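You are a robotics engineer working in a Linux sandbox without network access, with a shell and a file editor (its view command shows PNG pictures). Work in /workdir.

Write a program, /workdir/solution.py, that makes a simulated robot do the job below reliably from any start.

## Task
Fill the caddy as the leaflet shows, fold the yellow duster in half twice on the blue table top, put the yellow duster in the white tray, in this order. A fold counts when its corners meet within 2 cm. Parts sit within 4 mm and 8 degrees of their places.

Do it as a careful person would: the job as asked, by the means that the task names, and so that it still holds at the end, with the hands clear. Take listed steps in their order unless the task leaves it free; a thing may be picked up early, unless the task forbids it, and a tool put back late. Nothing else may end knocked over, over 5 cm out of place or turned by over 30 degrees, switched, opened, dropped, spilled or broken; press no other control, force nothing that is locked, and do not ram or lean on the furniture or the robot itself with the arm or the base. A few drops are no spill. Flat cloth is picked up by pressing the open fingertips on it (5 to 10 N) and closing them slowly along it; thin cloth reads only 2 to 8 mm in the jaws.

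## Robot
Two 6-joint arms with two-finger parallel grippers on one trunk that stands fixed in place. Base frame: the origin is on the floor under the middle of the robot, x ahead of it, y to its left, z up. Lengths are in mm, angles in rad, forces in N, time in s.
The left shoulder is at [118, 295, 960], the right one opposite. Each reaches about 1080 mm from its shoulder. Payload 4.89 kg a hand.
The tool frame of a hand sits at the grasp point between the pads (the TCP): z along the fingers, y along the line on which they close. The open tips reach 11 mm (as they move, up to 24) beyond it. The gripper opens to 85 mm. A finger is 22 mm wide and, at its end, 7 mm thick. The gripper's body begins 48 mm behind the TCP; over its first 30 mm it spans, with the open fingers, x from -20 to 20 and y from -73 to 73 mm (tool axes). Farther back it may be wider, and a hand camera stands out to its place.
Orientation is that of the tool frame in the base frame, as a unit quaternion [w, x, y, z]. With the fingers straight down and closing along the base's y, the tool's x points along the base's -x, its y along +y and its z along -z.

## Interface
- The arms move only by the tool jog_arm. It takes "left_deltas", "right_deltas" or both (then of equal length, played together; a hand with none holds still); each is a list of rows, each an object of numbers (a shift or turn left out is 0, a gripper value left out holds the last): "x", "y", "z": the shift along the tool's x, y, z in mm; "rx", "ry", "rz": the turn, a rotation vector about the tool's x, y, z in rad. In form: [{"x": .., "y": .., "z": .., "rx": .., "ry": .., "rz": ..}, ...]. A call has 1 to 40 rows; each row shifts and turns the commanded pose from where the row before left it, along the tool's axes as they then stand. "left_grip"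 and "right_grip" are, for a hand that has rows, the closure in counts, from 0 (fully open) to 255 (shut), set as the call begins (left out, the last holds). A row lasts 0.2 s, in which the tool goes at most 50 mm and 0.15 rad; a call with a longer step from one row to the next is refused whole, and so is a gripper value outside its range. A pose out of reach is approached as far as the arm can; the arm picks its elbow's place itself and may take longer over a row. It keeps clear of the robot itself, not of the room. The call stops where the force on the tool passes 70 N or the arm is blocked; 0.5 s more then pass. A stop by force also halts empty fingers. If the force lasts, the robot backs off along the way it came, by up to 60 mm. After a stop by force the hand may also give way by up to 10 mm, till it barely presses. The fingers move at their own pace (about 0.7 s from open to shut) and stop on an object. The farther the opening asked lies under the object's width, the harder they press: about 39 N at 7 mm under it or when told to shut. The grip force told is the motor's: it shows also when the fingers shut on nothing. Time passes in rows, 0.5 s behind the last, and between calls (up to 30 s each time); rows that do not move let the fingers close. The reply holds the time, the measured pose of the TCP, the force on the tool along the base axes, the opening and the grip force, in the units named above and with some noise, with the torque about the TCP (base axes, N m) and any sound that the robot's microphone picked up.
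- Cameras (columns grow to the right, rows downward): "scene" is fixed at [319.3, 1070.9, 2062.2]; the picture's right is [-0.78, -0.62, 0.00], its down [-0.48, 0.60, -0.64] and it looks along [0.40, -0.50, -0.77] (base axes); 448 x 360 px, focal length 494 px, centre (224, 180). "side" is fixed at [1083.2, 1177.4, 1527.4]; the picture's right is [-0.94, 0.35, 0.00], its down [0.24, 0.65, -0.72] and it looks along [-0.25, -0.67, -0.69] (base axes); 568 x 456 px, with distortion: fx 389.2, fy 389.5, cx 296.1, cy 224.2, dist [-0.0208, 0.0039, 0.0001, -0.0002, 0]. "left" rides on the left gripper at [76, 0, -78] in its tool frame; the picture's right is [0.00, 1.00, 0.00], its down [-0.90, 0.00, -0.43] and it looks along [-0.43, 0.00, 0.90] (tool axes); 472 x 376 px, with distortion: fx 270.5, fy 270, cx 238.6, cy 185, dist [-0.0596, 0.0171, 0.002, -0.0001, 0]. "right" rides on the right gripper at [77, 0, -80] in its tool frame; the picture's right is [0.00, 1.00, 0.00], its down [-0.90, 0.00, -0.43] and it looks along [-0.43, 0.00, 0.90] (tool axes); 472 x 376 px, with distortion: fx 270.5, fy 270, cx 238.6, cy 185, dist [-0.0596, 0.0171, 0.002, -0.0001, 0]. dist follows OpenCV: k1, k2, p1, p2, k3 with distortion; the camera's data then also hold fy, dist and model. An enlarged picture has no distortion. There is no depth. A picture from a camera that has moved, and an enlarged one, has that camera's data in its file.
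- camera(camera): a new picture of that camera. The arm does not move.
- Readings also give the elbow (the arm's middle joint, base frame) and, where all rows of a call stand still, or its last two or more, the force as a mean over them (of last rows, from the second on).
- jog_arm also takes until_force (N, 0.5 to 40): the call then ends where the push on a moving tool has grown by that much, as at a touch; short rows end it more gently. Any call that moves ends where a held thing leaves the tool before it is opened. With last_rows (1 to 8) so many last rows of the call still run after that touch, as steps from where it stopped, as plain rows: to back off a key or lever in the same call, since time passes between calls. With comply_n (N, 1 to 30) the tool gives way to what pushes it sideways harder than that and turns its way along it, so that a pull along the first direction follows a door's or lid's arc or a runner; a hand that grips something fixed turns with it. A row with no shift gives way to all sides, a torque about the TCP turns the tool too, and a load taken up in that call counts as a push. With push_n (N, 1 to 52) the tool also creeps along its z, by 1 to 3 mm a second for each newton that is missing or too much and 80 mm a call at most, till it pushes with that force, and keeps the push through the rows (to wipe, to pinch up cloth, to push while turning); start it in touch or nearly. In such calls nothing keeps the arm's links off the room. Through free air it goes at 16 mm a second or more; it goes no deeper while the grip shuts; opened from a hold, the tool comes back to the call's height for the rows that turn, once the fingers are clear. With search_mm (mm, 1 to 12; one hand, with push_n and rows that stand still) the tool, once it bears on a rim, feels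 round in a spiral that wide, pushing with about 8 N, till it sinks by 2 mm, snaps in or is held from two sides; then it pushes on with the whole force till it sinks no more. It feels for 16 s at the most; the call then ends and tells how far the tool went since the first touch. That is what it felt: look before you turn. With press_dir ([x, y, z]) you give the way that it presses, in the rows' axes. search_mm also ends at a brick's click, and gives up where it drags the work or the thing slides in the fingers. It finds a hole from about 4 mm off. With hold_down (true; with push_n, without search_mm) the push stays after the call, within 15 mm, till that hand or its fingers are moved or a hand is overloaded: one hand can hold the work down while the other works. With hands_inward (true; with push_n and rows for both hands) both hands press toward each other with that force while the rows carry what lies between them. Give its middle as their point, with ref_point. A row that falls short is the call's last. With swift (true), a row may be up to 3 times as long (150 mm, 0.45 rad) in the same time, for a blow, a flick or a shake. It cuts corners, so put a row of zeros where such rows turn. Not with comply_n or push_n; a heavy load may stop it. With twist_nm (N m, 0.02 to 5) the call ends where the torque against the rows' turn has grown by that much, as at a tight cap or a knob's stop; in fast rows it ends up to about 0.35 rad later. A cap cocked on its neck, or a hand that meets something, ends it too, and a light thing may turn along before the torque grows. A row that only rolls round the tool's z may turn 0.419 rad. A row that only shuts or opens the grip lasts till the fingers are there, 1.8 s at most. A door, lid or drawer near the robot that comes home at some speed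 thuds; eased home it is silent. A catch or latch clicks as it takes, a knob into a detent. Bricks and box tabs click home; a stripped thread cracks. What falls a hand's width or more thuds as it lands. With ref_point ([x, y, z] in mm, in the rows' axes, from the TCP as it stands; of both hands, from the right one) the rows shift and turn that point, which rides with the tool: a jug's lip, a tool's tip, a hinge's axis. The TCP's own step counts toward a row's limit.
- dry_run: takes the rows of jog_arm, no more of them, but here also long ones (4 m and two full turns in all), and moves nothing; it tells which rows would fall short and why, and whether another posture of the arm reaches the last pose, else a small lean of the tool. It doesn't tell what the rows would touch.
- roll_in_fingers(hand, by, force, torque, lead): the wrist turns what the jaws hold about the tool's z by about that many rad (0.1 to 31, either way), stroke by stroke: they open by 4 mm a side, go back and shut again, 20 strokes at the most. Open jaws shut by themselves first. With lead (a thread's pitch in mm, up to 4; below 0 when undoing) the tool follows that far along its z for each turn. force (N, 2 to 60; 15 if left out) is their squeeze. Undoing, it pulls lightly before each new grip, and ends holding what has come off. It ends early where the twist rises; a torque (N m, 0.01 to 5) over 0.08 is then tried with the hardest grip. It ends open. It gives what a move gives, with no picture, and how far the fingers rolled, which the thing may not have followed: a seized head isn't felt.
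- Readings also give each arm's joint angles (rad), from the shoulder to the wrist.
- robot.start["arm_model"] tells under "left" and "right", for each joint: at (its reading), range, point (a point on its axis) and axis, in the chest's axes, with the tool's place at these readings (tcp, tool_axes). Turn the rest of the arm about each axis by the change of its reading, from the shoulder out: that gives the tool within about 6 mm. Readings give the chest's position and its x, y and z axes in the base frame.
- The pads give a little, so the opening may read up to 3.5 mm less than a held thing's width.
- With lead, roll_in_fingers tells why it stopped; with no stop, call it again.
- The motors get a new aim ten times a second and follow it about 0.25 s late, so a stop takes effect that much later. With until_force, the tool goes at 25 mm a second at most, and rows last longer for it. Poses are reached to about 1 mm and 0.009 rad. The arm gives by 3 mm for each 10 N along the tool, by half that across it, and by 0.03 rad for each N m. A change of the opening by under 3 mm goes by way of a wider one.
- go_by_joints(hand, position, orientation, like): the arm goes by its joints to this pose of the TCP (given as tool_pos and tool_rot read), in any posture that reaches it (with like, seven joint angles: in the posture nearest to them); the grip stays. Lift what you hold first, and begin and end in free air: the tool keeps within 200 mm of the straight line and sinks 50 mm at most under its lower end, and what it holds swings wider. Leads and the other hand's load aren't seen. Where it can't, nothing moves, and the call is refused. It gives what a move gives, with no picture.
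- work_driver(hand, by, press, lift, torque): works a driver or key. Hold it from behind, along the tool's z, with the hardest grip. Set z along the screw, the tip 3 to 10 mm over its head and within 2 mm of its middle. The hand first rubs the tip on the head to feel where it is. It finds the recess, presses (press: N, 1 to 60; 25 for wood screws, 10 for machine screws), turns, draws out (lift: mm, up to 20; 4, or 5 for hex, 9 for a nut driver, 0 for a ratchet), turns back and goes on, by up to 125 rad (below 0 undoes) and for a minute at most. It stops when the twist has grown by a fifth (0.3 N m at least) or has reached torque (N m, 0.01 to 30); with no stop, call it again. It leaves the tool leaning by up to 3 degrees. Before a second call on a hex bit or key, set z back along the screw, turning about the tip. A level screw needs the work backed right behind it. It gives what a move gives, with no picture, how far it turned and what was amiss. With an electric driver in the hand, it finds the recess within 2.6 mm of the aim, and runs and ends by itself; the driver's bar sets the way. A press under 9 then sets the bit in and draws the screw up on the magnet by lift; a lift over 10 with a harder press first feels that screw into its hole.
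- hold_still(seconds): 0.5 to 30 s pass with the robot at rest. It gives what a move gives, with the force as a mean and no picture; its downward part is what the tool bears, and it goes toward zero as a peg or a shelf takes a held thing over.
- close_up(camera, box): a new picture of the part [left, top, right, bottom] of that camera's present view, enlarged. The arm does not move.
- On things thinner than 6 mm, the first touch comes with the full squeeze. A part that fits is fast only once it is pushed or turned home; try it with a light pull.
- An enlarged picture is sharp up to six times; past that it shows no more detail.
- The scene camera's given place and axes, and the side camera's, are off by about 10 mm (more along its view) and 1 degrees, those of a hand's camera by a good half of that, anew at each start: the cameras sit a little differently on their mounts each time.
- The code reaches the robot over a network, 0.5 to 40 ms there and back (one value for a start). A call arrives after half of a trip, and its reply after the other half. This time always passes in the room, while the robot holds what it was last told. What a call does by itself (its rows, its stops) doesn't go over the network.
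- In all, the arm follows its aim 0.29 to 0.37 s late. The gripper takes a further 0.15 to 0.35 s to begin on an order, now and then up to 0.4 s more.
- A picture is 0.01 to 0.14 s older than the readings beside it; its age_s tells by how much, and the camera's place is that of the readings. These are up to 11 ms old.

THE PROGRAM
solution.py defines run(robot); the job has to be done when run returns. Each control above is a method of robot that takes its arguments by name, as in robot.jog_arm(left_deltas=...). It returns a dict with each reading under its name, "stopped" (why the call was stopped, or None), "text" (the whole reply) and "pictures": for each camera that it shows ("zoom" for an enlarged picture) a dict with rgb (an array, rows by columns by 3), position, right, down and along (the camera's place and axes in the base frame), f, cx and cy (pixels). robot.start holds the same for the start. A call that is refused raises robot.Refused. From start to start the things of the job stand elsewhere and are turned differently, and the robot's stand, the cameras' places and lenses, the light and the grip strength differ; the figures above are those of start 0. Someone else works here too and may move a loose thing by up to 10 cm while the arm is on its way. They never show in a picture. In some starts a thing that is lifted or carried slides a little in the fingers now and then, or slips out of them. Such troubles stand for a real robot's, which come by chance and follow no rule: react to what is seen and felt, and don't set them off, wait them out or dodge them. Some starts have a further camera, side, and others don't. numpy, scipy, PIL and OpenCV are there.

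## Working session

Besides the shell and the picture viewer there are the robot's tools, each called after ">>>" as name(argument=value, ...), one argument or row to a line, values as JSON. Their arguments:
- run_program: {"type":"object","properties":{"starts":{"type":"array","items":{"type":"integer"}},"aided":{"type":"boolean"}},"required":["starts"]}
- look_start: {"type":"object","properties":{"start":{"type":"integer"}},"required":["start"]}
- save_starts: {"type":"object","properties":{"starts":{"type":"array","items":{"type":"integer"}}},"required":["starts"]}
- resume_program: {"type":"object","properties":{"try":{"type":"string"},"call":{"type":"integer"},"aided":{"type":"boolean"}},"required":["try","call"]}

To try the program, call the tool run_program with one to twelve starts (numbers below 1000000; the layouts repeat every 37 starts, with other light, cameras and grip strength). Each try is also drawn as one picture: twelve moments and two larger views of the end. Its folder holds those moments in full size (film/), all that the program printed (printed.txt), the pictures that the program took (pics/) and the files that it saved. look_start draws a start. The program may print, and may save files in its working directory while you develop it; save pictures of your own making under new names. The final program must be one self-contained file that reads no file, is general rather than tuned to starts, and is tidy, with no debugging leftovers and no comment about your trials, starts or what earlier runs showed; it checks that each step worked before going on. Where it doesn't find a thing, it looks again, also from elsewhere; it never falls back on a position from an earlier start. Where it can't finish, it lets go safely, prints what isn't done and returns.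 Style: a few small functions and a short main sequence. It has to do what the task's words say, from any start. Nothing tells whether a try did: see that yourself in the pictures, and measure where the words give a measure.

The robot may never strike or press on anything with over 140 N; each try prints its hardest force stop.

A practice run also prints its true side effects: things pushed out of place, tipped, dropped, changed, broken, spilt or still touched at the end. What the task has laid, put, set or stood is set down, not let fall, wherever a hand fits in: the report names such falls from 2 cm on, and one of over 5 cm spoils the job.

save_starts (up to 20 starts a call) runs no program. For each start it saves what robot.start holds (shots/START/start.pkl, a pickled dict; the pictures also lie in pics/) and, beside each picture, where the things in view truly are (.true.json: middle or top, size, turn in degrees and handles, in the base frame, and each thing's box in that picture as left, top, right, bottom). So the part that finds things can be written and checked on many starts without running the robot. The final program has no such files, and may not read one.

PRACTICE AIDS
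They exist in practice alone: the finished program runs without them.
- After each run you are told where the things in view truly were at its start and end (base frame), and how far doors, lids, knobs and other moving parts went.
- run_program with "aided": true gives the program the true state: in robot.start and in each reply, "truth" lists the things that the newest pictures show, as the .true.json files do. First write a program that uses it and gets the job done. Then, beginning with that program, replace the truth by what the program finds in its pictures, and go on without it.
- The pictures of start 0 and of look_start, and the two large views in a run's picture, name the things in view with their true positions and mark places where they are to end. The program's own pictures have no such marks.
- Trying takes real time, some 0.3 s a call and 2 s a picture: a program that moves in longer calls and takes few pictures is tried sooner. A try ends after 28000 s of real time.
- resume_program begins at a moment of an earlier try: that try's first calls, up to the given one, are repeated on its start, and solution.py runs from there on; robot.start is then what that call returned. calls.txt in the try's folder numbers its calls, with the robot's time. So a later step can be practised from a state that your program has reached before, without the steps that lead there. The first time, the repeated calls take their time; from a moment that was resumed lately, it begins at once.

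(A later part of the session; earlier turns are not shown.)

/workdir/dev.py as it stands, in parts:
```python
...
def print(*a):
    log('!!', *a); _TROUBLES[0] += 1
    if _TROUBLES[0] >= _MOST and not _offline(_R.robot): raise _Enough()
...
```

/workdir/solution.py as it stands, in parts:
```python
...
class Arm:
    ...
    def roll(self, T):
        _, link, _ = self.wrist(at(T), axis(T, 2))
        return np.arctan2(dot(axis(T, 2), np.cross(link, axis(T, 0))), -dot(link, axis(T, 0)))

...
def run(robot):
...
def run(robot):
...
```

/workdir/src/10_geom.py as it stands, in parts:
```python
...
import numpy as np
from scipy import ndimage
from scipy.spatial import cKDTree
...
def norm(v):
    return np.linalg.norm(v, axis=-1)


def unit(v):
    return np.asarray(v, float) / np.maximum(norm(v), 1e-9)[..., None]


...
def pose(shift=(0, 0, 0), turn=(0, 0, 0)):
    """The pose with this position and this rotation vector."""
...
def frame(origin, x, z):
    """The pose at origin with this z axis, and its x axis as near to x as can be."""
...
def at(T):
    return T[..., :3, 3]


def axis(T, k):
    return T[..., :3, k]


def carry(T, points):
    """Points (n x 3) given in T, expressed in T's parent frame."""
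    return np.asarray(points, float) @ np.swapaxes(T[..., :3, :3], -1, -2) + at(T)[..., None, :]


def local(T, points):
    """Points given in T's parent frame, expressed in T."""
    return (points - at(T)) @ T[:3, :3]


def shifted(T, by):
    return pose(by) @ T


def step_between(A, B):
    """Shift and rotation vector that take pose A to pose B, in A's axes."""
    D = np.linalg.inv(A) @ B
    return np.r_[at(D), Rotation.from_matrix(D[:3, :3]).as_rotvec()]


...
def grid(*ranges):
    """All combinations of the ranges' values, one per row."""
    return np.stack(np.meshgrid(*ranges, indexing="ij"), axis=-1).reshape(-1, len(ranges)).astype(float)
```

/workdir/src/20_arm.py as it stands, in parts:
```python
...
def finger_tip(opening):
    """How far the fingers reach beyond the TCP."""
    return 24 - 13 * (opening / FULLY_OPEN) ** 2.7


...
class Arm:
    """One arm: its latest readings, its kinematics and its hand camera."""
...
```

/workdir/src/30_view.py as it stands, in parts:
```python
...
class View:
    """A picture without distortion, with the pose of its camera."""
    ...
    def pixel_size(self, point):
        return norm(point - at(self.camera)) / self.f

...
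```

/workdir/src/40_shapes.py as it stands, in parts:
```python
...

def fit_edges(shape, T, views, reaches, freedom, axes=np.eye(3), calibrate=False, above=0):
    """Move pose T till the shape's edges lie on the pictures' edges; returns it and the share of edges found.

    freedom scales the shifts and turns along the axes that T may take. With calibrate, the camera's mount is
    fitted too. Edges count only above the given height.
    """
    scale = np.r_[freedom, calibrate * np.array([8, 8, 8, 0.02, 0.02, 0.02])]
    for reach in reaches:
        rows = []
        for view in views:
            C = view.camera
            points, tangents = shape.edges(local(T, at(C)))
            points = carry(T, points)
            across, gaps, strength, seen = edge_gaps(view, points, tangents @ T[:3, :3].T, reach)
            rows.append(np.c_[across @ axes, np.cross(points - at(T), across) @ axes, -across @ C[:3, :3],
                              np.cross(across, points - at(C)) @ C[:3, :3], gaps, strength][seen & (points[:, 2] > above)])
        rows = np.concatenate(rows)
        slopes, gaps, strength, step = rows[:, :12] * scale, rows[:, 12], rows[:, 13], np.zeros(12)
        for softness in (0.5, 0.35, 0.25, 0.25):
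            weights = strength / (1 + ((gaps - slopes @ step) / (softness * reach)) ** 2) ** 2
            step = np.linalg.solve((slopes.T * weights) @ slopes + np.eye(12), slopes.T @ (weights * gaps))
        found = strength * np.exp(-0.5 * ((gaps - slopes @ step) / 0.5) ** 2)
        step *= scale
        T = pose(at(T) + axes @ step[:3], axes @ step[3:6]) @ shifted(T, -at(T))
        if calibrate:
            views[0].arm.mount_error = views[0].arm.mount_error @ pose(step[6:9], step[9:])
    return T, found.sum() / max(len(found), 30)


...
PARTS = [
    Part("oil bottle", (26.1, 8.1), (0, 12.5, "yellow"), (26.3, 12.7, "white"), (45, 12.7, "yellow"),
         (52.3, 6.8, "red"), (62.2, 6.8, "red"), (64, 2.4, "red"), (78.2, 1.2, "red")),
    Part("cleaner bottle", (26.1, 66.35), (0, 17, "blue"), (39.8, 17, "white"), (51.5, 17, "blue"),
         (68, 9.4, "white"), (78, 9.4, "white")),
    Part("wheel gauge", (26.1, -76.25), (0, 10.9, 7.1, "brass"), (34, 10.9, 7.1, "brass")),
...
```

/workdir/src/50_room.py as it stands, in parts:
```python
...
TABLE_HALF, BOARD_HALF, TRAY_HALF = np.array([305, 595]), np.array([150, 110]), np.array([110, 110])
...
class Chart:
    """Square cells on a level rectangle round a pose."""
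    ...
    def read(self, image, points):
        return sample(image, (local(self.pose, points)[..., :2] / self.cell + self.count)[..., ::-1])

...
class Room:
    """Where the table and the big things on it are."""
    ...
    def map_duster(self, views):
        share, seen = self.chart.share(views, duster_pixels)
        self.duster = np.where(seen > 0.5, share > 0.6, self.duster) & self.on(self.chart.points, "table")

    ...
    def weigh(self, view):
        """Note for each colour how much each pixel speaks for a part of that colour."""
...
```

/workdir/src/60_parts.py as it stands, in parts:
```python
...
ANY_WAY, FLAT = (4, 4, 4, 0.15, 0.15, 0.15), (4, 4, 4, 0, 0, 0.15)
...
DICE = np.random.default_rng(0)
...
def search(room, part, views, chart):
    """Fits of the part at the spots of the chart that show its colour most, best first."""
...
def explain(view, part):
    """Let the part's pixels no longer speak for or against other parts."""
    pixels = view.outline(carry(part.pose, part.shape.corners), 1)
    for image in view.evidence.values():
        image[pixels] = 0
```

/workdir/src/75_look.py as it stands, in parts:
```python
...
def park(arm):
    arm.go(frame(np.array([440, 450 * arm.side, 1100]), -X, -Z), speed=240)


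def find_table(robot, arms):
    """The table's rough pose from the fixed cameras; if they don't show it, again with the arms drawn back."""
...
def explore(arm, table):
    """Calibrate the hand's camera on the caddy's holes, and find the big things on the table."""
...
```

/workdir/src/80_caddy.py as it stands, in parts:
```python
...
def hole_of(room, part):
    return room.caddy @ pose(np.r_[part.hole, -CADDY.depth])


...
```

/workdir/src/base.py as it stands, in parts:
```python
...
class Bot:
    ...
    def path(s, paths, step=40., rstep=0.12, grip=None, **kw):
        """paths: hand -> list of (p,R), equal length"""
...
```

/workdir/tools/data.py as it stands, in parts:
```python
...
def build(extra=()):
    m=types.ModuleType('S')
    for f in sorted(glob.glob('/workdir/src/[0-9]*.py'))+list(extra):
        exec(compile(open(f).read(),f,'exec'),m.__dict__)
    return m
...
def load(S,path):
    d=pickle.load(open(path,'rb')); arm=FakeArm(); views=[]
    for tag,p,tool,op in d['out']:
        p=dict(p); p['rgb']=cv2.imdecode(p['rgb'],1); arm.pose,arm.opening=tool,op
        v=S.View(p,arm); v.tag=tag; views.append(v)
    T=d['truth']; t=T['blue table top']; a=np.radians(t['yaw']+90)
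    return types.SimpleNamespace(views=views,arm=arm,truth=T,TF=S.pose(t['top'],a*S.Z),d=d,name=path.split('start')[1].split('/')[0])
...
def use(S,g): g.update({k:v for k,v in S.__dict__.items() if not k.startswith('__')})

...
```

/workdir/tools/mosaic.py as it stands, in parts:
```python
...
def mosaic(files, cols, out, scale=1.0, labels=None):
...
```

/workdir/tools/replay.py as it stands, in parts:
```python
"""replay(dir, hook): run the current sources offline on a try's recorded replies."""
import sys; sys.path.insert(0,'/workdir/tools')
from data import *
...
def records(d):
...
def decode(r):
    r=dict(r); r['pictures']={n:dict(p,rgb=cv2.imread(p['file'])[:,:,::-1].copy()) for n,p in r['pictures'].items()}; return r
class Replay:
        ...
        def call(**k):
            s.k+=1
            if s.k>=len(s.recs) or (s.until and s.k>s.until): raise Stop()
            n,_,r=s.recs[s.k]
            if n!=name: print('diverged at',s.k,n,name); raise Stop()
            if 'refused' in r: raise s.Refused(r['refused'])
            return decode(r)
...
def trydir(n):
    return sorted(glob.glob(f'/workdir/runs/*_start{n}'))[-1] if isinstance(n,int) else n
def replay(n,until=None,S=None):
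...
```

```bash
cd /workdir && python3 - <<'E'
import sys; sys.path.insert(0,'tools')
from replay import *
R=records('runs/017_start78')
for i in list(range(118,124))+list(range(227,241)):
    n,k,r=R[i]; g=[t['centre'] for t in r['truth'] if t['name']=='grease pot']
    print(i,n,{a:b for a,b in k.items() if a!='box'},r.get('right_tool_pos'),r.get('right_ft_force'),r.get('right_elbow') if i<125 else g)
print(R[122][2]['text'][:300]); print(R[122][2]['right_tool_rot'], R[122][2].keys())
E
```

```text
118 close_up {'camera': 'right'} None None None
119 jog_arm {'right_deltas': 14} [890.6, -665.4, 916.5] [1.0, -0.9, 0.0] [408.8, -539.7, 1170.3]
120 hold_still {'seconds': 0.5} [890.8, -665.1, 916.4] [-0.4, -0.2, -0.6] [408.8, -539.7, 1170.3]
121 close_up {'camera': 'right'} None None None
122 jog_arm {'right_deltas': 14} [856.7, -757.0, 931.0] [-2.3, 2.4, 0.2] [342.7, -623.5, 1202.6]
123 jog_arm {'right_deltas': 1, 'right_grip': 72} [856.9, -757.2, 930.8] [-0.3, -0.8, 0.6] [342.7, -622.1, 1200.9]
227 close_up {'camera': 'right'} None None [[731.0, -324.0, 766.0]]
228 jog_arm {'right_deltas': 12, 'right_grip': 87} [728.3, -324.2, 856.3] [-0.1, -0.4, -0.2] [[731.0, -324.0, 766.0]]
229 hold_still {'seconds': 0.5} [728.3, -324.2, 856.5] [0.7, 0.3, 0.6] [[731.0, -324.0, 766.0]]
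230 close_up {'camera': 'right'} None None [[731.0, -324.0, 766.0]]
231 jog_arm {'right_deltas': 2} [728.2, -325.3, 858.4] [0.1, 0.5, -0.1] [[731.0, -324.0, 766.0]]
232 jog_arm {'right_deltas': 2} [727.2, -324.0, 857.5] [-0.3, 0.1, -0.5] [[731.0, -324.0, 766.0]]
233 jog_arm {'right_deltas': 2} [727.1, -324.9, 857.4] [-0.6, 0.1, -0.2] [[731.0, -324.0, 766.0]]
234 jog_arm {'right_deltas': 2} [728.2, -324.0, 857.3] [-0.3, 0.5, 0.6] [[731.0, -324.0, 766.0]]
235 jog_arm {'until_force': 6, 'right_deltas': 2} [727.9, -322.2, 785.5] [-0.5, 0.1, 0.4] [[762.0, -280.0, 766.0]]
236 jog_arm {'right_deltas': 2} [727.3, -324.3, 788.4] [-0.1, -1.0, -0.2] [[762.0, -280.0, 766.0]]
237 jog_arm {'right_deltas': 2} [728.8, -325.6, 788.6] [0.4, -0.1, 0.1] [[762.0, -280.0, 766.0]]
238 jog_arm {'right_deltas': 2} [727.7, -324.5, 787.8] [-0.1, -1.4, 0.4] [[762.0, -280.0, 766.0]]
239 jog_arm {'right_deltas': 2} [727.7, -324.6, 788.9] [-0.2, -0.3, -0.2] [[762.0, -280.0, 766.0]]
240 jog_arm {'right_deltas': 1, 'right_grip': 255} [727.7, -324.6, 788.9] [-1.3, -0.3, -0.4] [[762.0, -280.0, 766.0]]
time_s: 194.5
left_tool_pos: [437.8, 446.8, 1099.6]
left_tool_rot: [0.002, 0.001, 1.0, 0.0]
left_ft_force: [-0.6, 0.1, -0.2]
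left_ft_torque: [0.01, -0.02, 0.0]
left_grip_width: 85.1
left_gripper_force: 0.1
left_joint angles: [-0.433, -0.33, 0.0, 1.955, 1.627, 1.569, -0.435]
left_elbow: [-63.1, 354.8
[0.046, 0.333, 0.931, 0.143] dict_keys(['stopped', 'text', 'time_s', 'left_tool_pos', 'left_tool_rot', 'left_ft_force', 'left_ft_torque', 'left_grip_width', 'left_gripper_force', 'left_joint angles', 'left_elbow', 'right_tool_pos', 'right_tool_rot', 'right_ft_force', 'right_ft_torque', 'right_grip_width', 'right_gripper_force', 'right_joint angles', 'right_elbow', "right joints allow a turn about the tool's z of", 'chest position', 'chest axes', 'stops so far', 'stopped in row 14 (right hand)', 'truth', 'pictures'])
```

```bash
cd /workdir && cat > tools/pics.py <<'E'
"""pics.py cols scale start:call ... : pictures of the given calls of the newest try at each start"""
import sys; sys.path.insert(0,'/workdir/tools')
from replay import *
F=[];L=[];C={}
for a in sys.argv[3:]:
    n,c=a.split(':'); d=trydir(int(n)) if '_' not in n else '/workdir/runs/'+n.replace('_','_start')
    R=C.setdefault(d,None) or records(d); C[d]=R
    lo,hi=(list(map(int,c.split('-')))*2)[:2]
    ks=[k for k in range(lo,min(hi+1,len(R))) if R[k][2].get('pictures')] or [max(k for k in range(lo+1) if R[k][2].get('pictures'))]
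    for k in ks:
        for p in R[k][2]['pictures'].values(): F.append(p['file']); L.append(f'{n}:{k}')
mosaic(F,int(sys.argv[1]),'/workdir/view/a.png',float(sys.argv[2]),L)
E
python3 tools/pics.py 4 0.8 71:183 71:194 71:200 71:206-209 79:183 79:194 80:186 80:197 83:161 83:172 75:107
```

```text
(no output)
```

View /workdir/view/a.png

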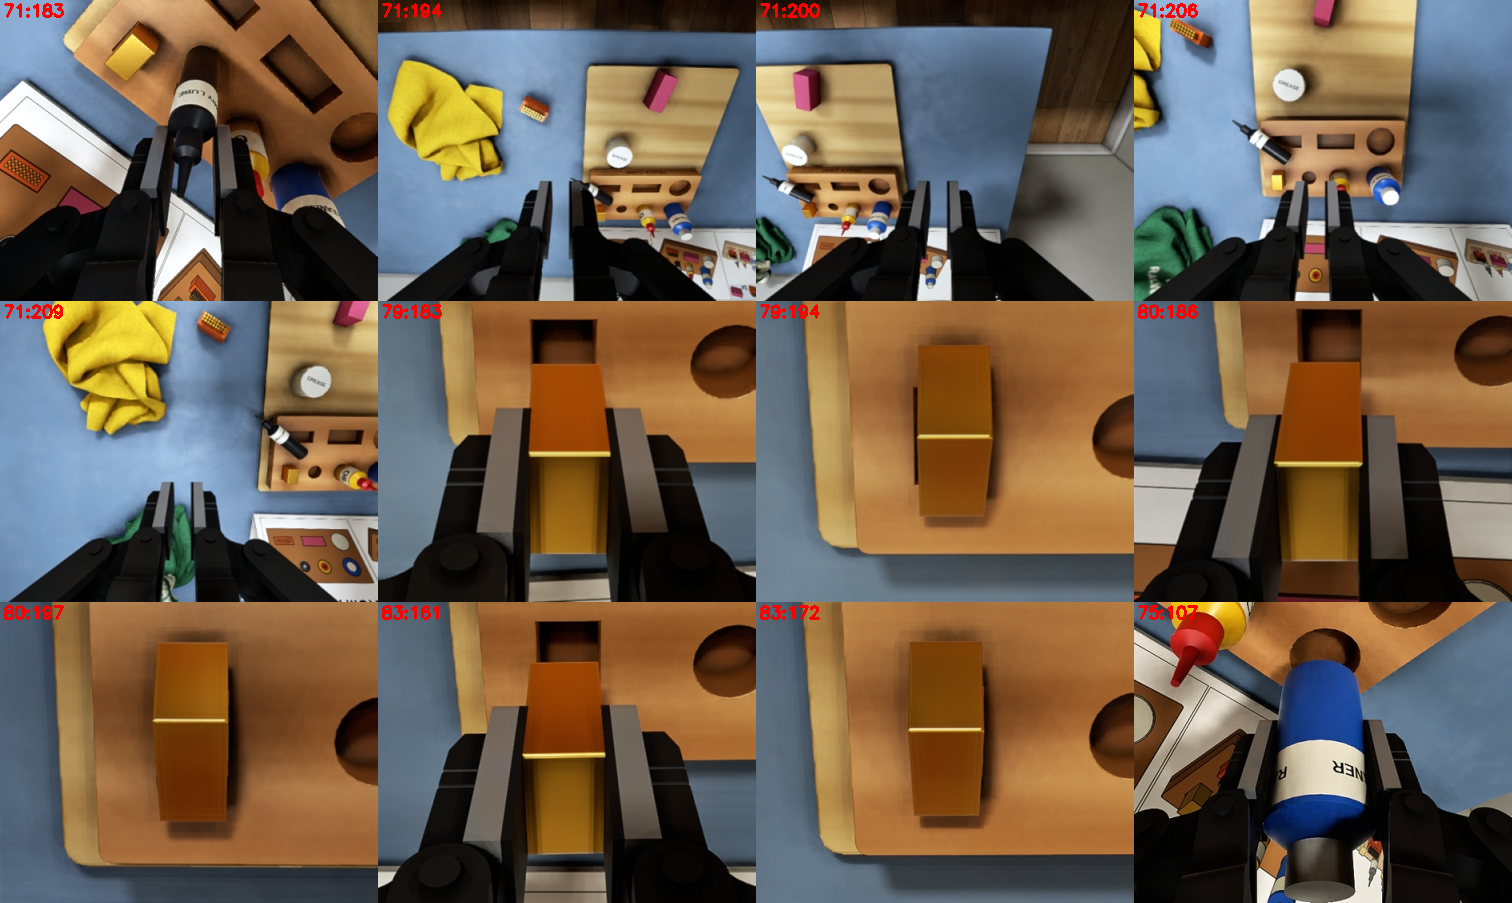

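```bash
cd /workdir && cat > tools/cases.py <<'E'
"""Case(S, dir): room and arm after explore (cached), views and truth at any call."""
import sys,os; sys.path.insert(0,'/workdir/tools')
from replay import *
class Case:
    def __init__(s,S,d,fresh=False):
        s.S,s.d=S,trydir(d); s.name=s.d.split('start')[-1]; s.R=records(s.d); f=s.d+'/room.pkl'
        rb=Replay(s.d); s.readings=dict(rb.start); arms=[S.Arm(rb,n,s.readings) for n in ('left','right')]
        if fresh or not os.path.exists(f):
            table=S.find_table(rb,arms); main,helper=sorted(arms,key=lambda a:S.norm(a.shoulder-S.at(table))); S.park(helper)
            room=S.explore(main,table)
            pickle.dump((main.name,main.mount_error,main.balance,{k:v for k,v in room.__dict__.items() if k not in('chart','fine')}),open(f,'wb'))
        name,me,bal,rd=pickle.load(open(f,'rb'))
        s.arm,s.helper=arms if name=='left' else arms[::-1]; s.arm.mount_error,s.arm.balance=me,bal
        s.room=S.Room(rd['table']); s.room.__dict__.update(rd)
    def goto(s,k):
        for n,kw,r in s.R[:k+1]: s.readings.update({a:b for a,b in r.items() if a!='pictures'})
    def view(s,k):
        s.goto(k); p=list(decode(s.R[k][2])['pictures'].values())[0]; return s.S.View(p,s.arm)
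    def pictured(s,a,b): return [k for k in range(a,min(b+1,len(s.R))) if s.R[k][2].get('pictures')]
    def truth(s,k):
        T={}
        for n,kw,r in s.R[:k+1]:
            for t in r.get('truth') or []: T[t['name']]=t
        return T
    def log(s): return [(int(l.split('#')[1].split()[0]),l.split('#')[1].split(None,1)[1].strip()) for l in open(s.d+'/log.txt') if ' #' in l]
def part(S,word): return [p for p in S.PARTS if word in p.name][0]
E
cat > /tmp/g71.py <<'E'
import sys; sys.path.insert(0,'/workdir/tools')
from cases import *
S=build(); use(S,globals()); ims=[]
for n,a,b,w,placed in ((71,187,209,'graph',3),(78,32,52,'gauge',0)):
    C=Case(S,n); room=C.room; views=[C.view(k) for k in C.pictured(a,b)]
    room.map_duster(views)
    for v in views: room.weigh(v)
    for i,p in enumerate(PARTS):
        p.pose=hole_of(room,p) if i<placed else None
        if p.pose is not None:
            for v in views: explain(v,p)
    p=part(S,w); col=p.shape.colours[0]; print(col)
    chart = Chart(shifted(room.table, 18 * Z), TABLE_HALF + 15, 3)
    share,seen=chart.share(views,lambda v:v.evidence[col]); sh=ndimage.gaussian_filter(np.maximum(share,0)*np.minimum(seen,2),5/3)
    ims.append(np.dstack([np.clip(sh*200,0,255)]*2+[np.clip(sh*200+100*room.chart.read(room.clutter,chart.points),0,255)]).astype(np.uint8))
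    for v in views[1:2]+views[-2:]: ims.append(np.dstack([np.clip(v.evidence[col]*127+128,0,255)]*3).astype(np.uint8))
    for sc,e,T in search(room,p,views,chart): print(n,round(sc,2),round(e,2),np.round(carry(T,[Z*p.shape.height/2])[0]-C.truth(b)[p.name]['centre']))
mosaic(ims,4,'/workdir/view/a.png',0.8)
E
time python3 /tmp/g71.py
```

```text
black
71 0.1 0.13 [267. -14.   6.]
71 0.04 0.07 [ 326. -447.    7.]
71 0.0 0.04 [-261.  126.    5.]
brass
78 0.21 0.23 [-1. -0.  1.]
78 0.16 0.17 [-24. -73.  -9.]
78 0.08 0.11 [89. 13. -1.]
real	0m30.738s
user	0m33.427s
sys	0m0.509s
```

View /workdir/view/a.png

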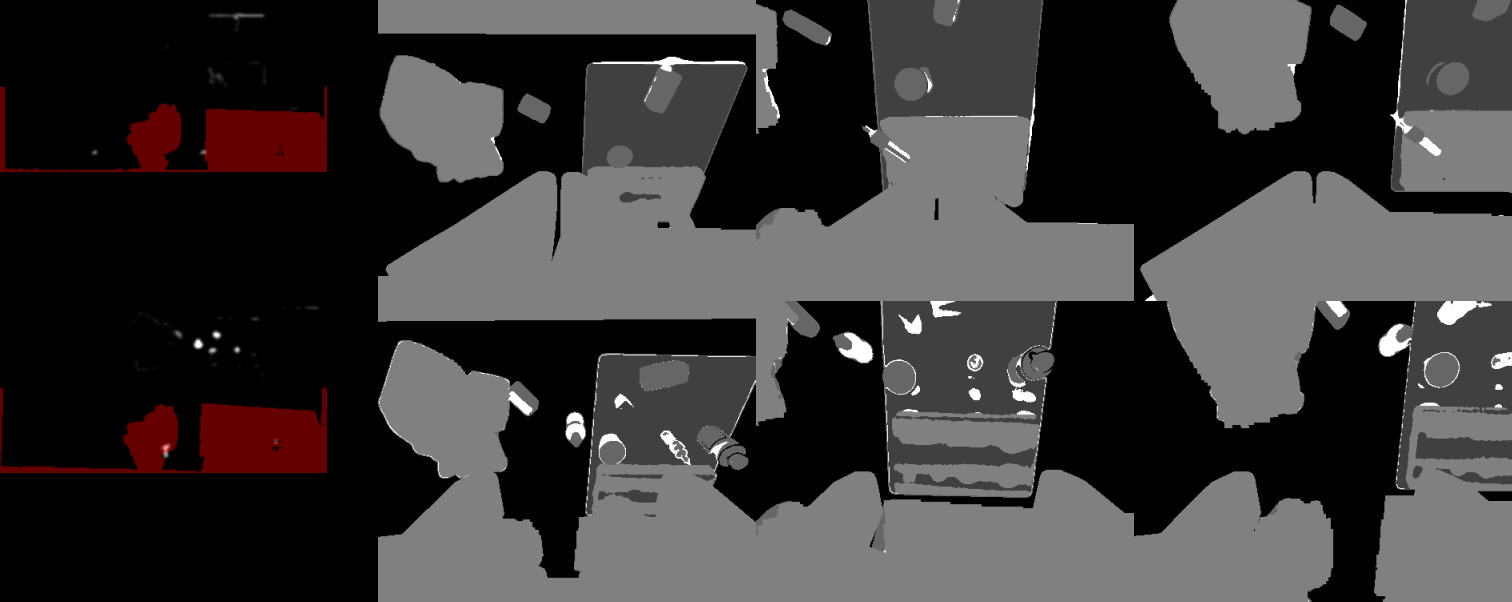

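```bash
cd /workdir && python3 - <<'E'
s=open('src/40_shapes.py').read()
s=s.replace('''        found = strength * np.exp(-0.5 * ((gaps - slopes @ step) / 0.5) ** 2)
''','''        found = strength * np.exp(-0.5 * ((gaps - slopes @ step) / max(0.5, 0.6 * views[0].pixel_size(at(T)))) ** 2)
''').replace('''    return T, found.sum() / max(len(found), 30)
''','''    return T, edge_share(rows[:, :3], found)
''').replace('''def fit_edges(''','''def edge_share(across, found):
    """The share of edges found; low if those that run in any one direction are missing."""
    mean, padding = found.sum() / max(len(found), 20), (0.02 * len(found) + 1) * np.eye(3)
    worst = linalg.eigvalsh((across.T * found) @ across + mean * padding, across.T @ across + padding)[0]
    global LAST; LAST = mean, worst
    return np.sqrt(mean * max(worst, 0))


def fit_edges(''')
open('src/40_shapes.py','w').write(s)
s=open('src/10_geom.py').read().replace("from scipy import ndimage","from scipy import linalg, ndimage"); open('src/10_geom.py','w').write(s)
E
cat > /tmp/seat.py <<'E'
import sys; sys.path.insert(0,'/workdir/tools')
from cases import *
S=build(); use(S,globals()); np.set_printoptions(precision=2,suppress=True,linewidth=150)
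from collections import defaultdict
res=defaultdict(list)
for n in (71,75,77,78,79,80,81,83):
    C=Case(S,n); room=C.room; cur=None
    for k,l in C.log():
        if l.startswith('inspect'):
            cur=[p for p in PARTS if p.name in l][0]; t=C.truth(k)[cur.name]
            if t['tilt']==0:
                vs=[C.view(j) for j in C.pictured(k-4,k)]
                T=pose(np.array(t['centre'])-Z*cur.shape.height/2,np.radians(t['yaw']+90)*Z)
                T,e=fit_edges(cur.shape,T,vs,(3,2,1.5),FLAT); res['inspect '+cur.name].append(S.LAST)
                w=[]
                for j in range(6):
                    T2,e=fit_edges(cur.shape,pose(DICE.normal(size=3)*[8,8,2])@T@pose(turn=DICE.normal(size=3)*[.5,.5,1]),vs,(6,4,3,2,1.5),ANY_WAY)
                    c=lambda T:carry(T,[Z*cur.shape.height/2])[0]
                    if norm(c(T2)-c(T))>4: w.append((e,)+S.LAST)
                if w: res['wrong '+cur.name].append(max(w)[1:])
        if l.startswith('seated'):
            v=C.view(k); t=C.truth(k)[cur.name]; ok=t['tilt']<6 and t['centre'][2]<757+cur.shape.height/2+3
            T0=hole_of(room,cur); T,e=fit_edges(cur.shape,T0,[v],(3,2,1.5),(1,1,0,0.0,0.0,0.0),above=at(room.caddy)[2]+1)
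            res[('seated ' if ok else 'UNSEATED ')+cur.name].append(S.LAST)
for k in sorted(res):
    a=np.array(res[k]); print(k,'mean',a[:,0].min().round(2),a[:,0].max().round(2),'worst',a[:,1].min().round(2),a[:,1].max().round(2),np.sort(np.sqrt(a[:,0]*a[:,1])))
E
time python3 /tmp/seat.py
```

```text
UNSEATED wheel gauge mean 0.27 0.67 worst 0.12 0.56 [0.18 0.51 0.55 0.61]
inspect abrasive block mean 0.75 0.88 worst 0.71 0.86 [0.73 0.76 0.78 0.81 0.82 0.82 0.84 0.84 0.84 0.86 0.87]
inspect cleaner bottle mean 0.6 0.76 worst 0.57 0.72 [0.58 0.64 0.65 0.68 0.68 0.69 0.69 0.69 0.72 0.74]
inspect graphite tube mean 0.71 0.77 worst 0.7 0.75 [0.71 0.72 0.73 0.73 0.74 0.75 0.76 0.76]
inspect grease pot mean 0.69 0.81 worst 0.63 0.77 [0.66 0.67 0.69 0.7  0.71 0.74 0.75 0.79]
inspect oil bottle mean 0.78 0.84 worst 0.71 0.8 [0.75 0.76 0.78 0.8  0.8  0.82 0.82]
inspect wheel brush mean 0.76 0.86 worst 0.62 0.78 [0.7  0.7  0.74 0.74 0.75 0.76 0.76 0.82]
inspect wheel gauge mean 0.68 0.84 worst 0.65 0.74 [0.67 0.68 0.69 0.69 0.69 0.74 0.78]
seated abrasive block mean 0.73 0.73 worst 0.19 0.19 [0.38]
seated cleaner bottle mean 0.28 0.74 worst 0.26 0.7 [0.27 0.27 0.59 0.62 0.65 0.67 0.69 0.7  0.7 ]
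seated graphite tube mean 0.25 0.78 worst 0.23 0.77 [0.24 0.73 0.73 0.75 0.76 0.76 0.77]
seated grease pot mean 0.41 0.89 worst 0.31 0.85 [0.36 0.67 0.75 0.77 0.82 0.84 0.87]
seated oil bottle mean 0.72 0.84 worst 0.65 0.8 [0.68 0.74 0.77 0.78 0.8  0.8  0.8  0.82]
seated wheel brush mean 0.32 0.85 worst 0.2 0.79 [0.25 0.72 0.79 0.8  0.81 0.82]
seated wheel gauge mean 0.76 0.83 worst 0.71 0.78 [0.73 0.76 0.8  0.8 ]
wrong abrasive block mean 0.16 0.42 worst 0.09 0.3 [0.15 0.15 0.16 0.17 0.18 0.19 0.19 0.21 0.22 0.32 0.33]
wrong cleaner bottle mean 0.18 0.45 worst 0.16 0.34 [0.17 0.18 0.19 0.2  0.21 0.21 0.21 0.23 0.25 0.39]
wrong graphite tube mean 0.18 0.36 worst 0.14 0.3 [0.16 0.16 0.17 0.18 0.19 0.23 0.29 0.33]
wrong grease pot mean 0.26 0.34 worst 0.19 0.26 [0.23 0.23 0.24 0.25 0.25 0.25 0.27 0.3 ]
wrong oil bottle mean 0.17 0.32 worst 0.13 0.25 [0.15 0.19 0.2  0.21 0.22 0.22 0.28]
wrong wheel brush mean 0.29 0.39 worst 0.25 0.33 [0.28 0.28 0.3  0.31 0.31 0.32 0.32 0.36]
wrong wheel gauge mean 0.22 0.36 worst 0.12 0.3 [0.17 0.19 0.24 0.3  0.31 0.32 0.33]
real	1m26.424s
user	1m32.428s
sys	0m0.767s
```

```bash
cd /workdir && cat > /tmp/hold2.py <<'E'
import sys; sys.path.insert(0,'/workdir/tools')
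from cases import *
S=build(); use(S,globals()); np.set_printoptions(precision=1,suppress=True,linewidth=150)
cs=sum((pickle.load(open(f'/tmp/holds{i}.pkl','rb')) for i in (0,1)),[])
def mk(c):
    v=View.__new__(View); v.rgb=c['rgb'].astype(np.float32); v.f=c['f']; v.centre=c['centre']; v.told=c['told']; v.clear=c['clear'].astype(np.float32)
    v.arm=types.SimpleNamespace(mount_error=c['mount']); v.size=np.array(v.rgb.shape[1::-1]); return v
def slid(tool,s,t,w):
    down=unit(-tool[2,:3]*[1,0,1]); c=(finger_tip(w)-10)*Z
    return tool@pose(c+s*down,t*Y)@pose(-c)
def est(shape,view,tool,hold,w):
    planned=tool@np.linalg.inv(hold); fits=[]; axes=frame(at(tool),axis(tool,1),-Z)[:3,:3]
    for s,t in grid([0,4,8,12],[0,-.12,.12]):
        T,e=fit_edges(shape,slid(tool,s,t,w)@np.linalg.inv(hold),[view],(3,2,1.5,1,1),(3,.3,3,0,.1,0),tool[:3,:3])
        d=step_between(planned,T); c=lambda T:carry(T,[local(planned,carry(tool,[10*Z])[0])])[0]
        m=(c(T)-c(planned)); side=norm(m[:2])
        fits.append((e-0.012*norm(m)-0.03*max(side-1.5,0)-0.5*norm(d[3:]),e,T,m,d))
    return fits[0],max(fits,key=lambda f:f[0])
from collections import Counter
cnt=Counter()
for c in cs[int(sys.argv[1])::2]:
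    v=mk(c); p=[p for p in PARTS if p.name==c['name']][0]; tool=c['tool']
    f0,f=est(p.shape,v,tool,c['hold'],c['opening'])
    print(c['start'],c['call'],c['name'][-9:],'e0 %.2f best %.2f'%(f0[1],f[1]),f[3],'%.1f'%np.degrees(f[4][4]),end=' | ')
    for s,t in ((6,0),(3,.15)):
        h=c['hold']@np.linalg.inv(tool)@slid(tool,s,t,c['opening'])
        f0,f=est(p.shape,v,tool,h,c['opening']); d=step_between(tool@np.linalg.inv(c['hold']),f[2])
        print('%.2f/%.2f err %.1f'%(f0[1],f[1],norm(d[:3])),end=' | ')
    print()
E
(python3 /tmp/hold2.py 0 > /tmp/h0.txt 2>&1 &  python3 /tmp/hold2.py 1 > /tmp/h1.txt 2>&1; wait); sort -k3,3 /tmp/h0.txt /tmp/h1.txt | cut -c1-120
```

```text
71 140 eel gauge e0 0.30 best 0.50 [ 3.1  0.3 -5.6] 0.8 | 0.27/0.49 err 7.0 | 0.22/0.43 err 10.2 | 
71 150 eel gauge e0 0.56 best 0.60 [ 0.1  0.2 -0.7] 0.7 | 0.29/0.62 err 0.9 | 0.33/0.66 err 0.8 | 
75 207 eel gauge e0 0.55 best 0.55 [ 1.6 -1.7  1.1] -0.8 | 0.51/0.64 err 3.0 | 0.62/0.62 err 3.0 | 
75 306 eel brush e0 0.74 best 0.74 [ 0.4 -0.6 -0.7] -1.0 | 0.75/0.75 err 6.2 | 0.42/0.74 err 3.0 | 
75 313 eel brush e0 0.75 best 0.75 [-0.  -0.1 -0.1] -0.1 | 0.69/0.81 err 1.3 | 0.40/0.75 err 0.7 | 
77 140 eel gauge e0 0.75 best 0.77 [ 0.   1.7 -1.7] -0.0 | 0.49/0.78 err 1.5 | 0.23/0.78 err 0.7 | 
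77 238 eel brush e0 0.81 best 0.87 [ 0.1 -0.2  0.6] -1.6 | 0.60/0.88 err 1.8 | 0.67/0.74 err 3.2 | 
77 248 eel brush e0 0.96 best 0.96 [ 0.2 -0.   0. ] -0.1 | 0.44/0.96 err 0.4 | 0.41/0.96 err 0.3 | 
78 167 eel gauge e0 0.80 best 0.78 [ 0.2 -0.4 -0.7] -1.2 | 0.82/0.82 err 4.2 | 0.39/0.83 err 0.9 | 
78 177 eel gauge e0 0.67 best 0.70 [-0.2  0.   0.2] -0.1 | 0.27/0.77 err 0.7 | 0.34/0.77 err 0.9 | 
79 183 eel gauge e0 0.61 best 0.72 [-0.8  0.7  0.3] -1.6 | 0.23/0.72 err 0.3 | 0.20/0.72 err 0.3 | 
79 282 eel brush e0 0.96 best 0.96 [-0.1 -0.   0.8] -0.0 | 0.93/0.96 err 1.2 | 0.96/0.96 err 1.3 | 
79 332 eel brush e0 0.94 best 0.94 [-0.2 -0.   0.1] -1.5 | 0.67/0.94 err 1.6 | 0.50/0.91 err 2.5 | 
79 342 eel brush e0 0.79 best 0.92 [-0.6  0.5  1.3] -0.4 | 0.72/0.94 err 2.2 | 0.41/0.95 err 2.4 | 
80 138 eel gauge e0 0.20 best 0.40 [-0.   0.  -1.5] -1.1 | 0.32/0.39 err 1.2 | 0.34/0.40 err 1.9 | 
80 186 eel gauge e0 0.49 best 0.65 [-0.7  0.8  1.8] -1.4 | 0.56/0.71 err 2.0 | 0.65/0.66 err 1.8 | 
80 295 eel brush e0 0.79 best 0.89 [-0.3  0.5  1.1] -1.5 | 0.70/0.96 err 1.5 | 0.39/0.88 err 0.7 | 
80 305 eel brush e0 0.97 best 0.97 [-0.2  0.1  0.2] -0.5 | 0.65/0.97 err 0.4 | 0.41/0.97 err 0.2 | 
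81 193 eel gauge e0 0.88 best 0.82 [ 0.1 -0.1 -2. ] -2.3 | 0.31/0.80 err 1.9 | 0.30/0.83 err 1.6 | 
81 203 eel gauge e0 0.75 best 0.75 [ 0.6  0.  -0.6] -1.3 | 0.30/0.75 err 0.7 | 0.32/0.75 err 0.7 | 
81 301 eel brush e0 0.98 best 0.98 [-0.7 -0.2  0.9] -2.0 | 0.56/0.95 err 1.5 | 0.42/0.97 err 0.7 | 
83 151 eel gauge e0 0.60 best 0.63 [-0.  -0.1  1.4] -1.6 | 0.44/0.63 err 1.7 | 0.63/0.63 err 1.7 | 
83 161 eel gauge e0 0.60 best 0.63 [ 0.  -0.1 -0.2] -0.1 | 0.60/0.63 err 6.8 | 0.26/0.66 err 0.2 | 
83 260 eel brush e0 0.57 best 0.74 [ 1.8 -1.8 -3.6] 0.4 | 0.68/0.74 err 2.9 | 0.39/0.73 err 3.1 | 
71 107 er bottle e0 0.59 best 0.59 [ 2.2  1.9 -2.9] 1.3 | 0.30/0.48 err 7.7 | 0.30/0.45 err 2.4 | 
75 107 er bottle e0 0.59 best 0.59 [ 3.8 -0.5 -2.6] 3.7 | 0.42/0.61 err 0.8 | 0.31/0.60 err 1.9 | 
75 117 er bottle e0 0.55 best 0.70 [ 0.4 -0.3  0.1] 0.5 | 0.24/0.58 err 0.3 | 0.35/0.58 err 0.4 | 
75 174 er bottle e0 0.58 best 0.66 [ 3.6 -0.3 -2.2] 3.2 | 0.36/0.57 err 0.8 | 0.33/0.61 err 2.5 | 
77 107 er bottle e0 0.67 best 0.74 [ 0.   0.2 -0.5] -0.2 | 0.50/0.63 err 0.6 | 0.42/0.72 err 0.6 | 
78 107 er bottle e0 0.43 best 0.49 [ 1.8 -0.2 -2.8] 1.5 | 0.17/0.52 err 0.9 | 0.35/0.48 err 0.6 | 
79 150 er bottle e0 0.56 best 0.56 [-0.3  0.1  0.2] 0.1 | 0.20/0.62 err 0.4 | 0.26/0.50 err 0.4 | 
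80 107 er bottle e0 0.57 best 0.57 [ 3.5 -0.3 -2.3] 3.3 | 0.25/0.61 err 1.2 | 0.52/0.54 err 1.6 | 
81 150 er bottle e0 0.64 best 0.74 [ 0.   0.1 -0.1] 0.1 | 0.42/0.72 err 0.6 | 0.39/0.68 err 0.5 | 
81 160 er bottle e0 0.68 best 0.70 [ 0.3 -0.1  0.4] 0.0 | 0.41/0.71 err 0.5 | 0.22/0.68 err 0.5 | 
83 118 er bottle e0 0.65 best 0.65 [ 1.3 -0.5 -0.6] 0.3 | 0.49/0.60 err 1.2 | 0.26/0.53 err 1.3 | 
71 183 hite tube e0 0.14 best 0.33 [ 0.   0.1 -4.4] 0.4 | 0.24/0.35 err 6.2 | 0.32/0.32 err 6.5 | 
75 240 hite tube e0 0.54 best 0.54 [-0.5 -0.5  2.4] -0.8 | 0.33/0.49 err 5.5 | 0.22/0.39 err 3.5 | 
77 173 hite tube e0 0.29 best 0.29 [-0.1  0.1  0.8] -0.9 | 0.13/0.34 err 1.5 | 0.30/0.38 err 2.6 | 
78 210 hite tube e0 0.37 best 0.37 [-0.8 -0.2  2.6] -1.3 | 0.39/0.38 err 2.9 | 0.20/0.36 err 2.2 | 
79 216 hite tube e0 0.48 best 0.48 [-2.   0.   1.7] -1.3 | 0.33/0.47 err 2.0 | 0.24/0.47 err 2.1 | 
80 219 hite tube e0 0.32 best 0.32 [-1.3  0.2  2.1] -1.7 | 0.20/0.41 err 3.2 | 0.23/0.41 err 3.3 | 
81 237 hite tube e0 0.33 best 0.33 [-1.1 -0.9  2.4] -1.6 | 0.15/0.42 err 4.7 | 0.17/0.45 err 4.9 | 
83 194 hite tube e0 0.35 best 0.35 [-0.8 -0.1  1.6] -0.8 | 0.35/0.36 err 2.9 | 0.17/0.35 err 3.5 | 
71 74 il bottle e0 0.36 best 0.45 [0.3 0.6 0.4] 1.1 | 0.16/0.46 err 1.3 | 0.20/0.36 err 1.9 | 
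75 74 il bottle e0 0.52 best 0.52 [-0.6 -0.3  2.1] -1.3 | 0.29/0.55 err 3.6 | 0.46/0.56 err 2.7 | 
77 74 il bottle e0 0.35 best 0.28 [-0.  -2.1  0.5] 5.0 | 0.18/0.32 err 0.8 | 0.22/0.22 err 5.7 | 
78 74 il bottle e0 0.63 best 0.65 [-0.1 -0.5  1.4] -0.3 | 0.25/0.68 err 1.5 | 0.19/0.69 err 1.5 | 
79 117 il bottle e0 0.47 best 0.51 [-0.5  0.1  1.3] -2.7 | 0.21/0.48 err 2.2 | 0.47/0.48 err 2.2 | 
80 74 il bottle e0 0.68 best 0.68 [-1.9  0.2  3.2] -2.1 | 0.28/0.68 err 4.1 | 0.63/0.66 err 3.8 | 
81 74 il bottle e0 0.76 best 0.76 [ 0.1 -0.2  2.4] -1.2 | 0.61/0.61 err 5.1 | 0.31/0.58 err 5.1 | 
83 74 il bottle e0 0.61 best 0.61 [ 1.   0.  -0.3] -2.3 | 0.20/0.68 err 2.4 | 0.22/0.65 err 2.4 | 
83 84 il bottle e0 0.64 best 0.64 [0.5 0.6 0.2] -1.3 | 0.17/0.67 err 3.0 | 0.19/0.67 err 3.8 | 
75 345 ive block e0 0.88 best 0.88 [ 0.4 -0.6 -0.1] -0.0 | 0.49/0.91 err 2.5 | 0.58/0.92 err 0.7 | 
77 282 ive block e0 0.81 best 0.82 [ 0.2 -0.3 -1.2] -1.1 | 0.48/0.88 err 1.2 | 0.53/0.85 err 1.2 | 
77 332 ive block e0 0.78 best 0.78 [-0.4 -0.2  0.2] -1.4 | 0.53/0.83 err 0.6 | 0.71/0.81 err 0.7 | 
77 382 ive block e0 0.66 best 0.67 [ 1.  -0.1 -0.5] -0.5 | 0.77/0.77 err 1.1 | 0.62/0.68 err 1.2 | 
79 375 ive block e0 0.73 best 0.81 [-0.6 -0.6  1. ] 0.0 | 0.73/0.80 err 2.4 | 0.82/0.82 err 3.1 | 
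80 338 ive block e0 0.94 best 0.93 [-0.4 -0.9 -0.3] -0.0 | 0.42/0.93 err 1.2 | 0.60/0.93 err 1.2 | 
80 388 ive block e0 0.79 best 0.84 [-0.   0.2 -1.1] 0.0 | 0.34/0.88 err 1.6 | 0.80/0.82 err 3.6 | 
81 334 ive block e0 0.91 best 0.91 [-0.7 -0.7 -0.1] -0.0 | 0.88/0.90 err 1.0 | 0.79/0.89 err 1.9 | 
81 384 ive block e0 0.79 best 0.79 [-0.1 -0.9 -0.1] -0.0 | 0.38/0.81 err 1.6 | 0.74/0.74 err 4.0 | 
83 293 ive block e0 0.62 best 0.85 [ 0.6  0.6 -1.7] -0.0 | 0.66/0.77 err 3.3 | 0.67/0.82 err 2.9 | 
83 343 ive block e0 0.88 best 0.91 [0.5 0.5 0.1] -0.0 | 0.65/0.90 err 0.8 | 0.61/0.86 err 1.0 | 
83 393 ive block e0 0.62 best 0.76 [ 1.1  0.8 -2.4] 0.0 | 0.57/0.80 err 1.6 | 0.62/0.67 err 1.2 | 
75 273 rease pot e0 0.76 best 0.76 [ 1.2 -0.5 -0.3] -0.8 | 0.52/0.80 err 1.7 | 0.65/0.80 err 1.7 | 
77 206 rease pot e0 0.80 best 0.80 [ 0.5 -0.1 -0.1] -0.8 | 0.63/0.80 err 0.9 | 0.75/0.76 err 0.9 | 
78 285 rease pot e0 0.75 best 0.77 [ 1.1 -0.3 -0.5] -1.2 | 0.43/0.80 err 1.7 | 0.76/0.80 err 1.5 | 
79 249 rease pot e0 0.73 best 0.73 [ 1.1  0.1 -1.1] -1.3 | 0.45/0.75 err 2.0 | 0.71/0.76 err 2.1 | 
80 252 rease pot e0 0.70 best 0.76 [ 1.  -0.1  0. ] -1.6 | 0.59/0.78 err 1.9 | 0.68/0.77 err 1.8 | 
80 262 rease pot e0 0.80 best 0.80 [-0.1 -0.1 -0.1] 0.1 | 0.34/0.77 err 0.2 | 0.74/0.80 err 0.2 | 
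81 268 rease pot e0 0.87 best 0.87 [-0.1 -0.1  0.9] -1.0 | 0.71/0.87 err 0.9 | 0.83/0.83 err 0.9 | 
83 227 rease pot e0 0.82 best 0.82 [ 0.2 -0.4 -0.8] -0.6 | 0.54/0.86 err 1.0 | 0.54/0.86 err 1.0 | 
```

```bash
cd /workdir && cat > /tmp/cmd.py <<'E'
import sys; sys.path.insert(0,'/workdir/tools')
from replay import *
d=sys.argv[1]; S=types.ModuleType('S'); exec(open(d+'/solution.py').read(),S.__dict__); use(S,globals())
np.set_printoptions(precision=1,suppress=True,linewidth=150)
class Replay(Replay):
    def __getattr__(s,name):
        f=super().__getattr__(name)
        def call(**k):
            r=f(**k); out.append((name,k,r)); return r
        return call
out=[]; rb=Replay(d,130)
try: S.run(rb)
except Stop: pass
h=sys.argv[2]
P=lambda r:pose(r[h+'_tool_pos'],Rotation.from_quat(np.roll(r[h+'_tool_rot'],-1)).as_rotvec())
C=P(rb.start)
for i,(n,k,r) in enumerate(out):
    if h+'_tool_pos' not in r: continue
    L=0
    for row in k.get(h+'_deltas',[]):
        v=[row[q] for q in ('x','y','z','rx','ry','rz')]; C=C@pose(v[:3],v[3:]); L+=norm(v[:3])
    if r.get('stopped'): C=P(r)
    if 55<i<100: print(i+1,n[:4],'%.0f'%L,at(P(r))-at(C),np.degrees(step_between(C,P(r))[3:]),bool(r.get('stopped')) or '')
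E
python3 /tmp/cmd.py runs/017_start81 left
```

```text
(no output)
```

```bash
cd /workdir && sed -i 's/^class Replay(Replay):/class Replay(Replay):  # noqa/' /tmp/cmd.py && cat /tmp/replay_log.txt | tail -8 | cut -c1-200
```

```text
  212 #130 !! 92 jog_ 132 [-0.8  0.7 -3. ] [ 0.4 -0.1  0.1] 
  212 #130 !! 93 hold 0 [-0.7  0.7 -2.7] [ 0.4 -0.1  0.1] 
  212 #130 !! 95 jog_ 4 [-1.2  0.7 -1.9] [ 0.4 -0.2  0.2] 
  212 #130 !! 96 jog_ 1 [-1.7  0.7 -1.2] [ 0.4 -0.3  0.3] 
  212 #130 !! 97 jog_ 1 [-2.3  0.7 -1.7] [ 0.3 -0.  -0. ] 
  212 #130 !! 98 jog_ 1 [-2.   0.8 -1.1] [ 0.5 -0.1  0.1] 
  212 #130 !! 99 jog_ 71 [ 0.2  1.6 -0. ] [ 0.1 -0.3  0.2] 
  212 #130 !! 100 jog_ 2 [0.3 1.1 0. ] [ 0.1 -0.3  0.4] 
```

```bash
cd /workdir && cut -d'!' -f3 /tmp/replay_log.txt | grep -E "jog|hold [0-9]" | cut -c1-100
```

```text
 57 hold 0 [0.  0.4 1.1] [-0.  -0.1 -0.2] 
 59 jog_ 136 [ 3.2 -0.   0.5] [ 0.  -0.2  0. ] 
 60 hold 0 [ 3.2 -0.   0.7] [ 0.  -0.2  0. ] 
 62 jog_ 3 [ 2.1 -0.   0.9] [ 0.  -0.1  0.1] 
 63 jog_ 1 [ 0.9 -0.1  0.8] [ 0.  -0.1  0.1] 
 64 jog_ 1 [ 1.6 -0.5  0.6] [ 0.1 -0.1 -0.3] 
 65 jog_ 1 [ 1.5 -1.   0.5] [ 0.1 -0.  -0.1] 
 66 jog_ 70 [-0.2 -1.3 -0.4] [ 0.1 -0.   0.1] 
 67 jog_ 2 [-0.1  0.  -0.1] [0.1 0.  0.3] 
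 68 jog_ 1 [0.1 0.3 0. ] [ 0.1  0.  -0.1] 
 69 jog_ 0 [0.4 0.5 0.2] [0.1 0.1 0.1] 
 70 jog_ 0 [-0.  -0.5 -0.6] [0.1 0.1 0.2] 
 71 jog_ 0 [-0.  -0.5 -0.5] [ 0.1  0.1 -0.3] 
 72 jog_ 214 [-1.8  2.2 -0.3] [ 0.  -0.2 -0. ] 
 73 hold 0 [-1.8  2.2 -0.2] [ 0.  -0.2 -0. ] 
 75 hold 0 [-1.8  2.2 -0.2] [ 0.  -0.2 -0. ] 
 77 jog_ 20 [-1.5  1.5 -0.2] [-0.2 -0.2 -0.2] 
 78 jog_ 1 [-0.1  1.2 -0.3] [ 0.2 -0.   0.2] 
 79 jog_ 1 [0.2 1.2 0.3] [ 0.1  0.1 -0. ] 
 80 jog_ 1 [0.3 0.9 0.9] [ 0.1  0.2 -0.2] 
 81 jog_ 24 [0. 0. 0.] [ 0. -0. -0.] True
 82 jog_ 0 [ 0.2 -0.9 -0.1] [0.1 0.  0. ] 
 83 jog_ 70 [-1.3 -0.2  0.3] [0.1 0.  0. ] 
 84 hold 0 [-1.4 -0.3  0. ] [0.1 0.  0. ] 
 86 jog_ 263 [ 0.7  0.6 -1. ] [ 0.1 -0.4  0.3] 
 87 hold 0 [ 0.8  0.5 -1.1] [ 0.1 -0.4  0.3] 
 89 jog_ 125 [-1.5 -0.7  0.4] [ 0.2 -0.3  0.3] 
 90 hold 0 [-1.5 -0.6  0.6] [ 0.2 -0.3  0.3] 
 92 jog_ 132 [-0.8  0.7 -3. ] [ 0.4 -0.1  0.1] 
 93 hold 0 [-0.7  0.7 -2.7] [ 0.4 -0.1  0.1] 
 95 jog_ 4 [-1.2  0.7 -1.9] [ 0.4 -0.2  0.2] 
 96 jog_ 1 [-1.7  0.7 -1.2] [ 0.4 -0.3  0.3] 
 97 jog_ 1 [-2.3  0.7 -1.7] [ 0.3 -0.  -0. ] 
 98 jog_ 1 [-2.   0.8 -1.1] [ 0.5 -0.1  0.1] 
 99 jog_ 71 [ 0.2  1.6 -0. ] [ 0.1 -0.3  0.2] 
 100 jog_ 2 [0.3 1.1 0. ] [ 0.1 -0.3  0.4] 
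```

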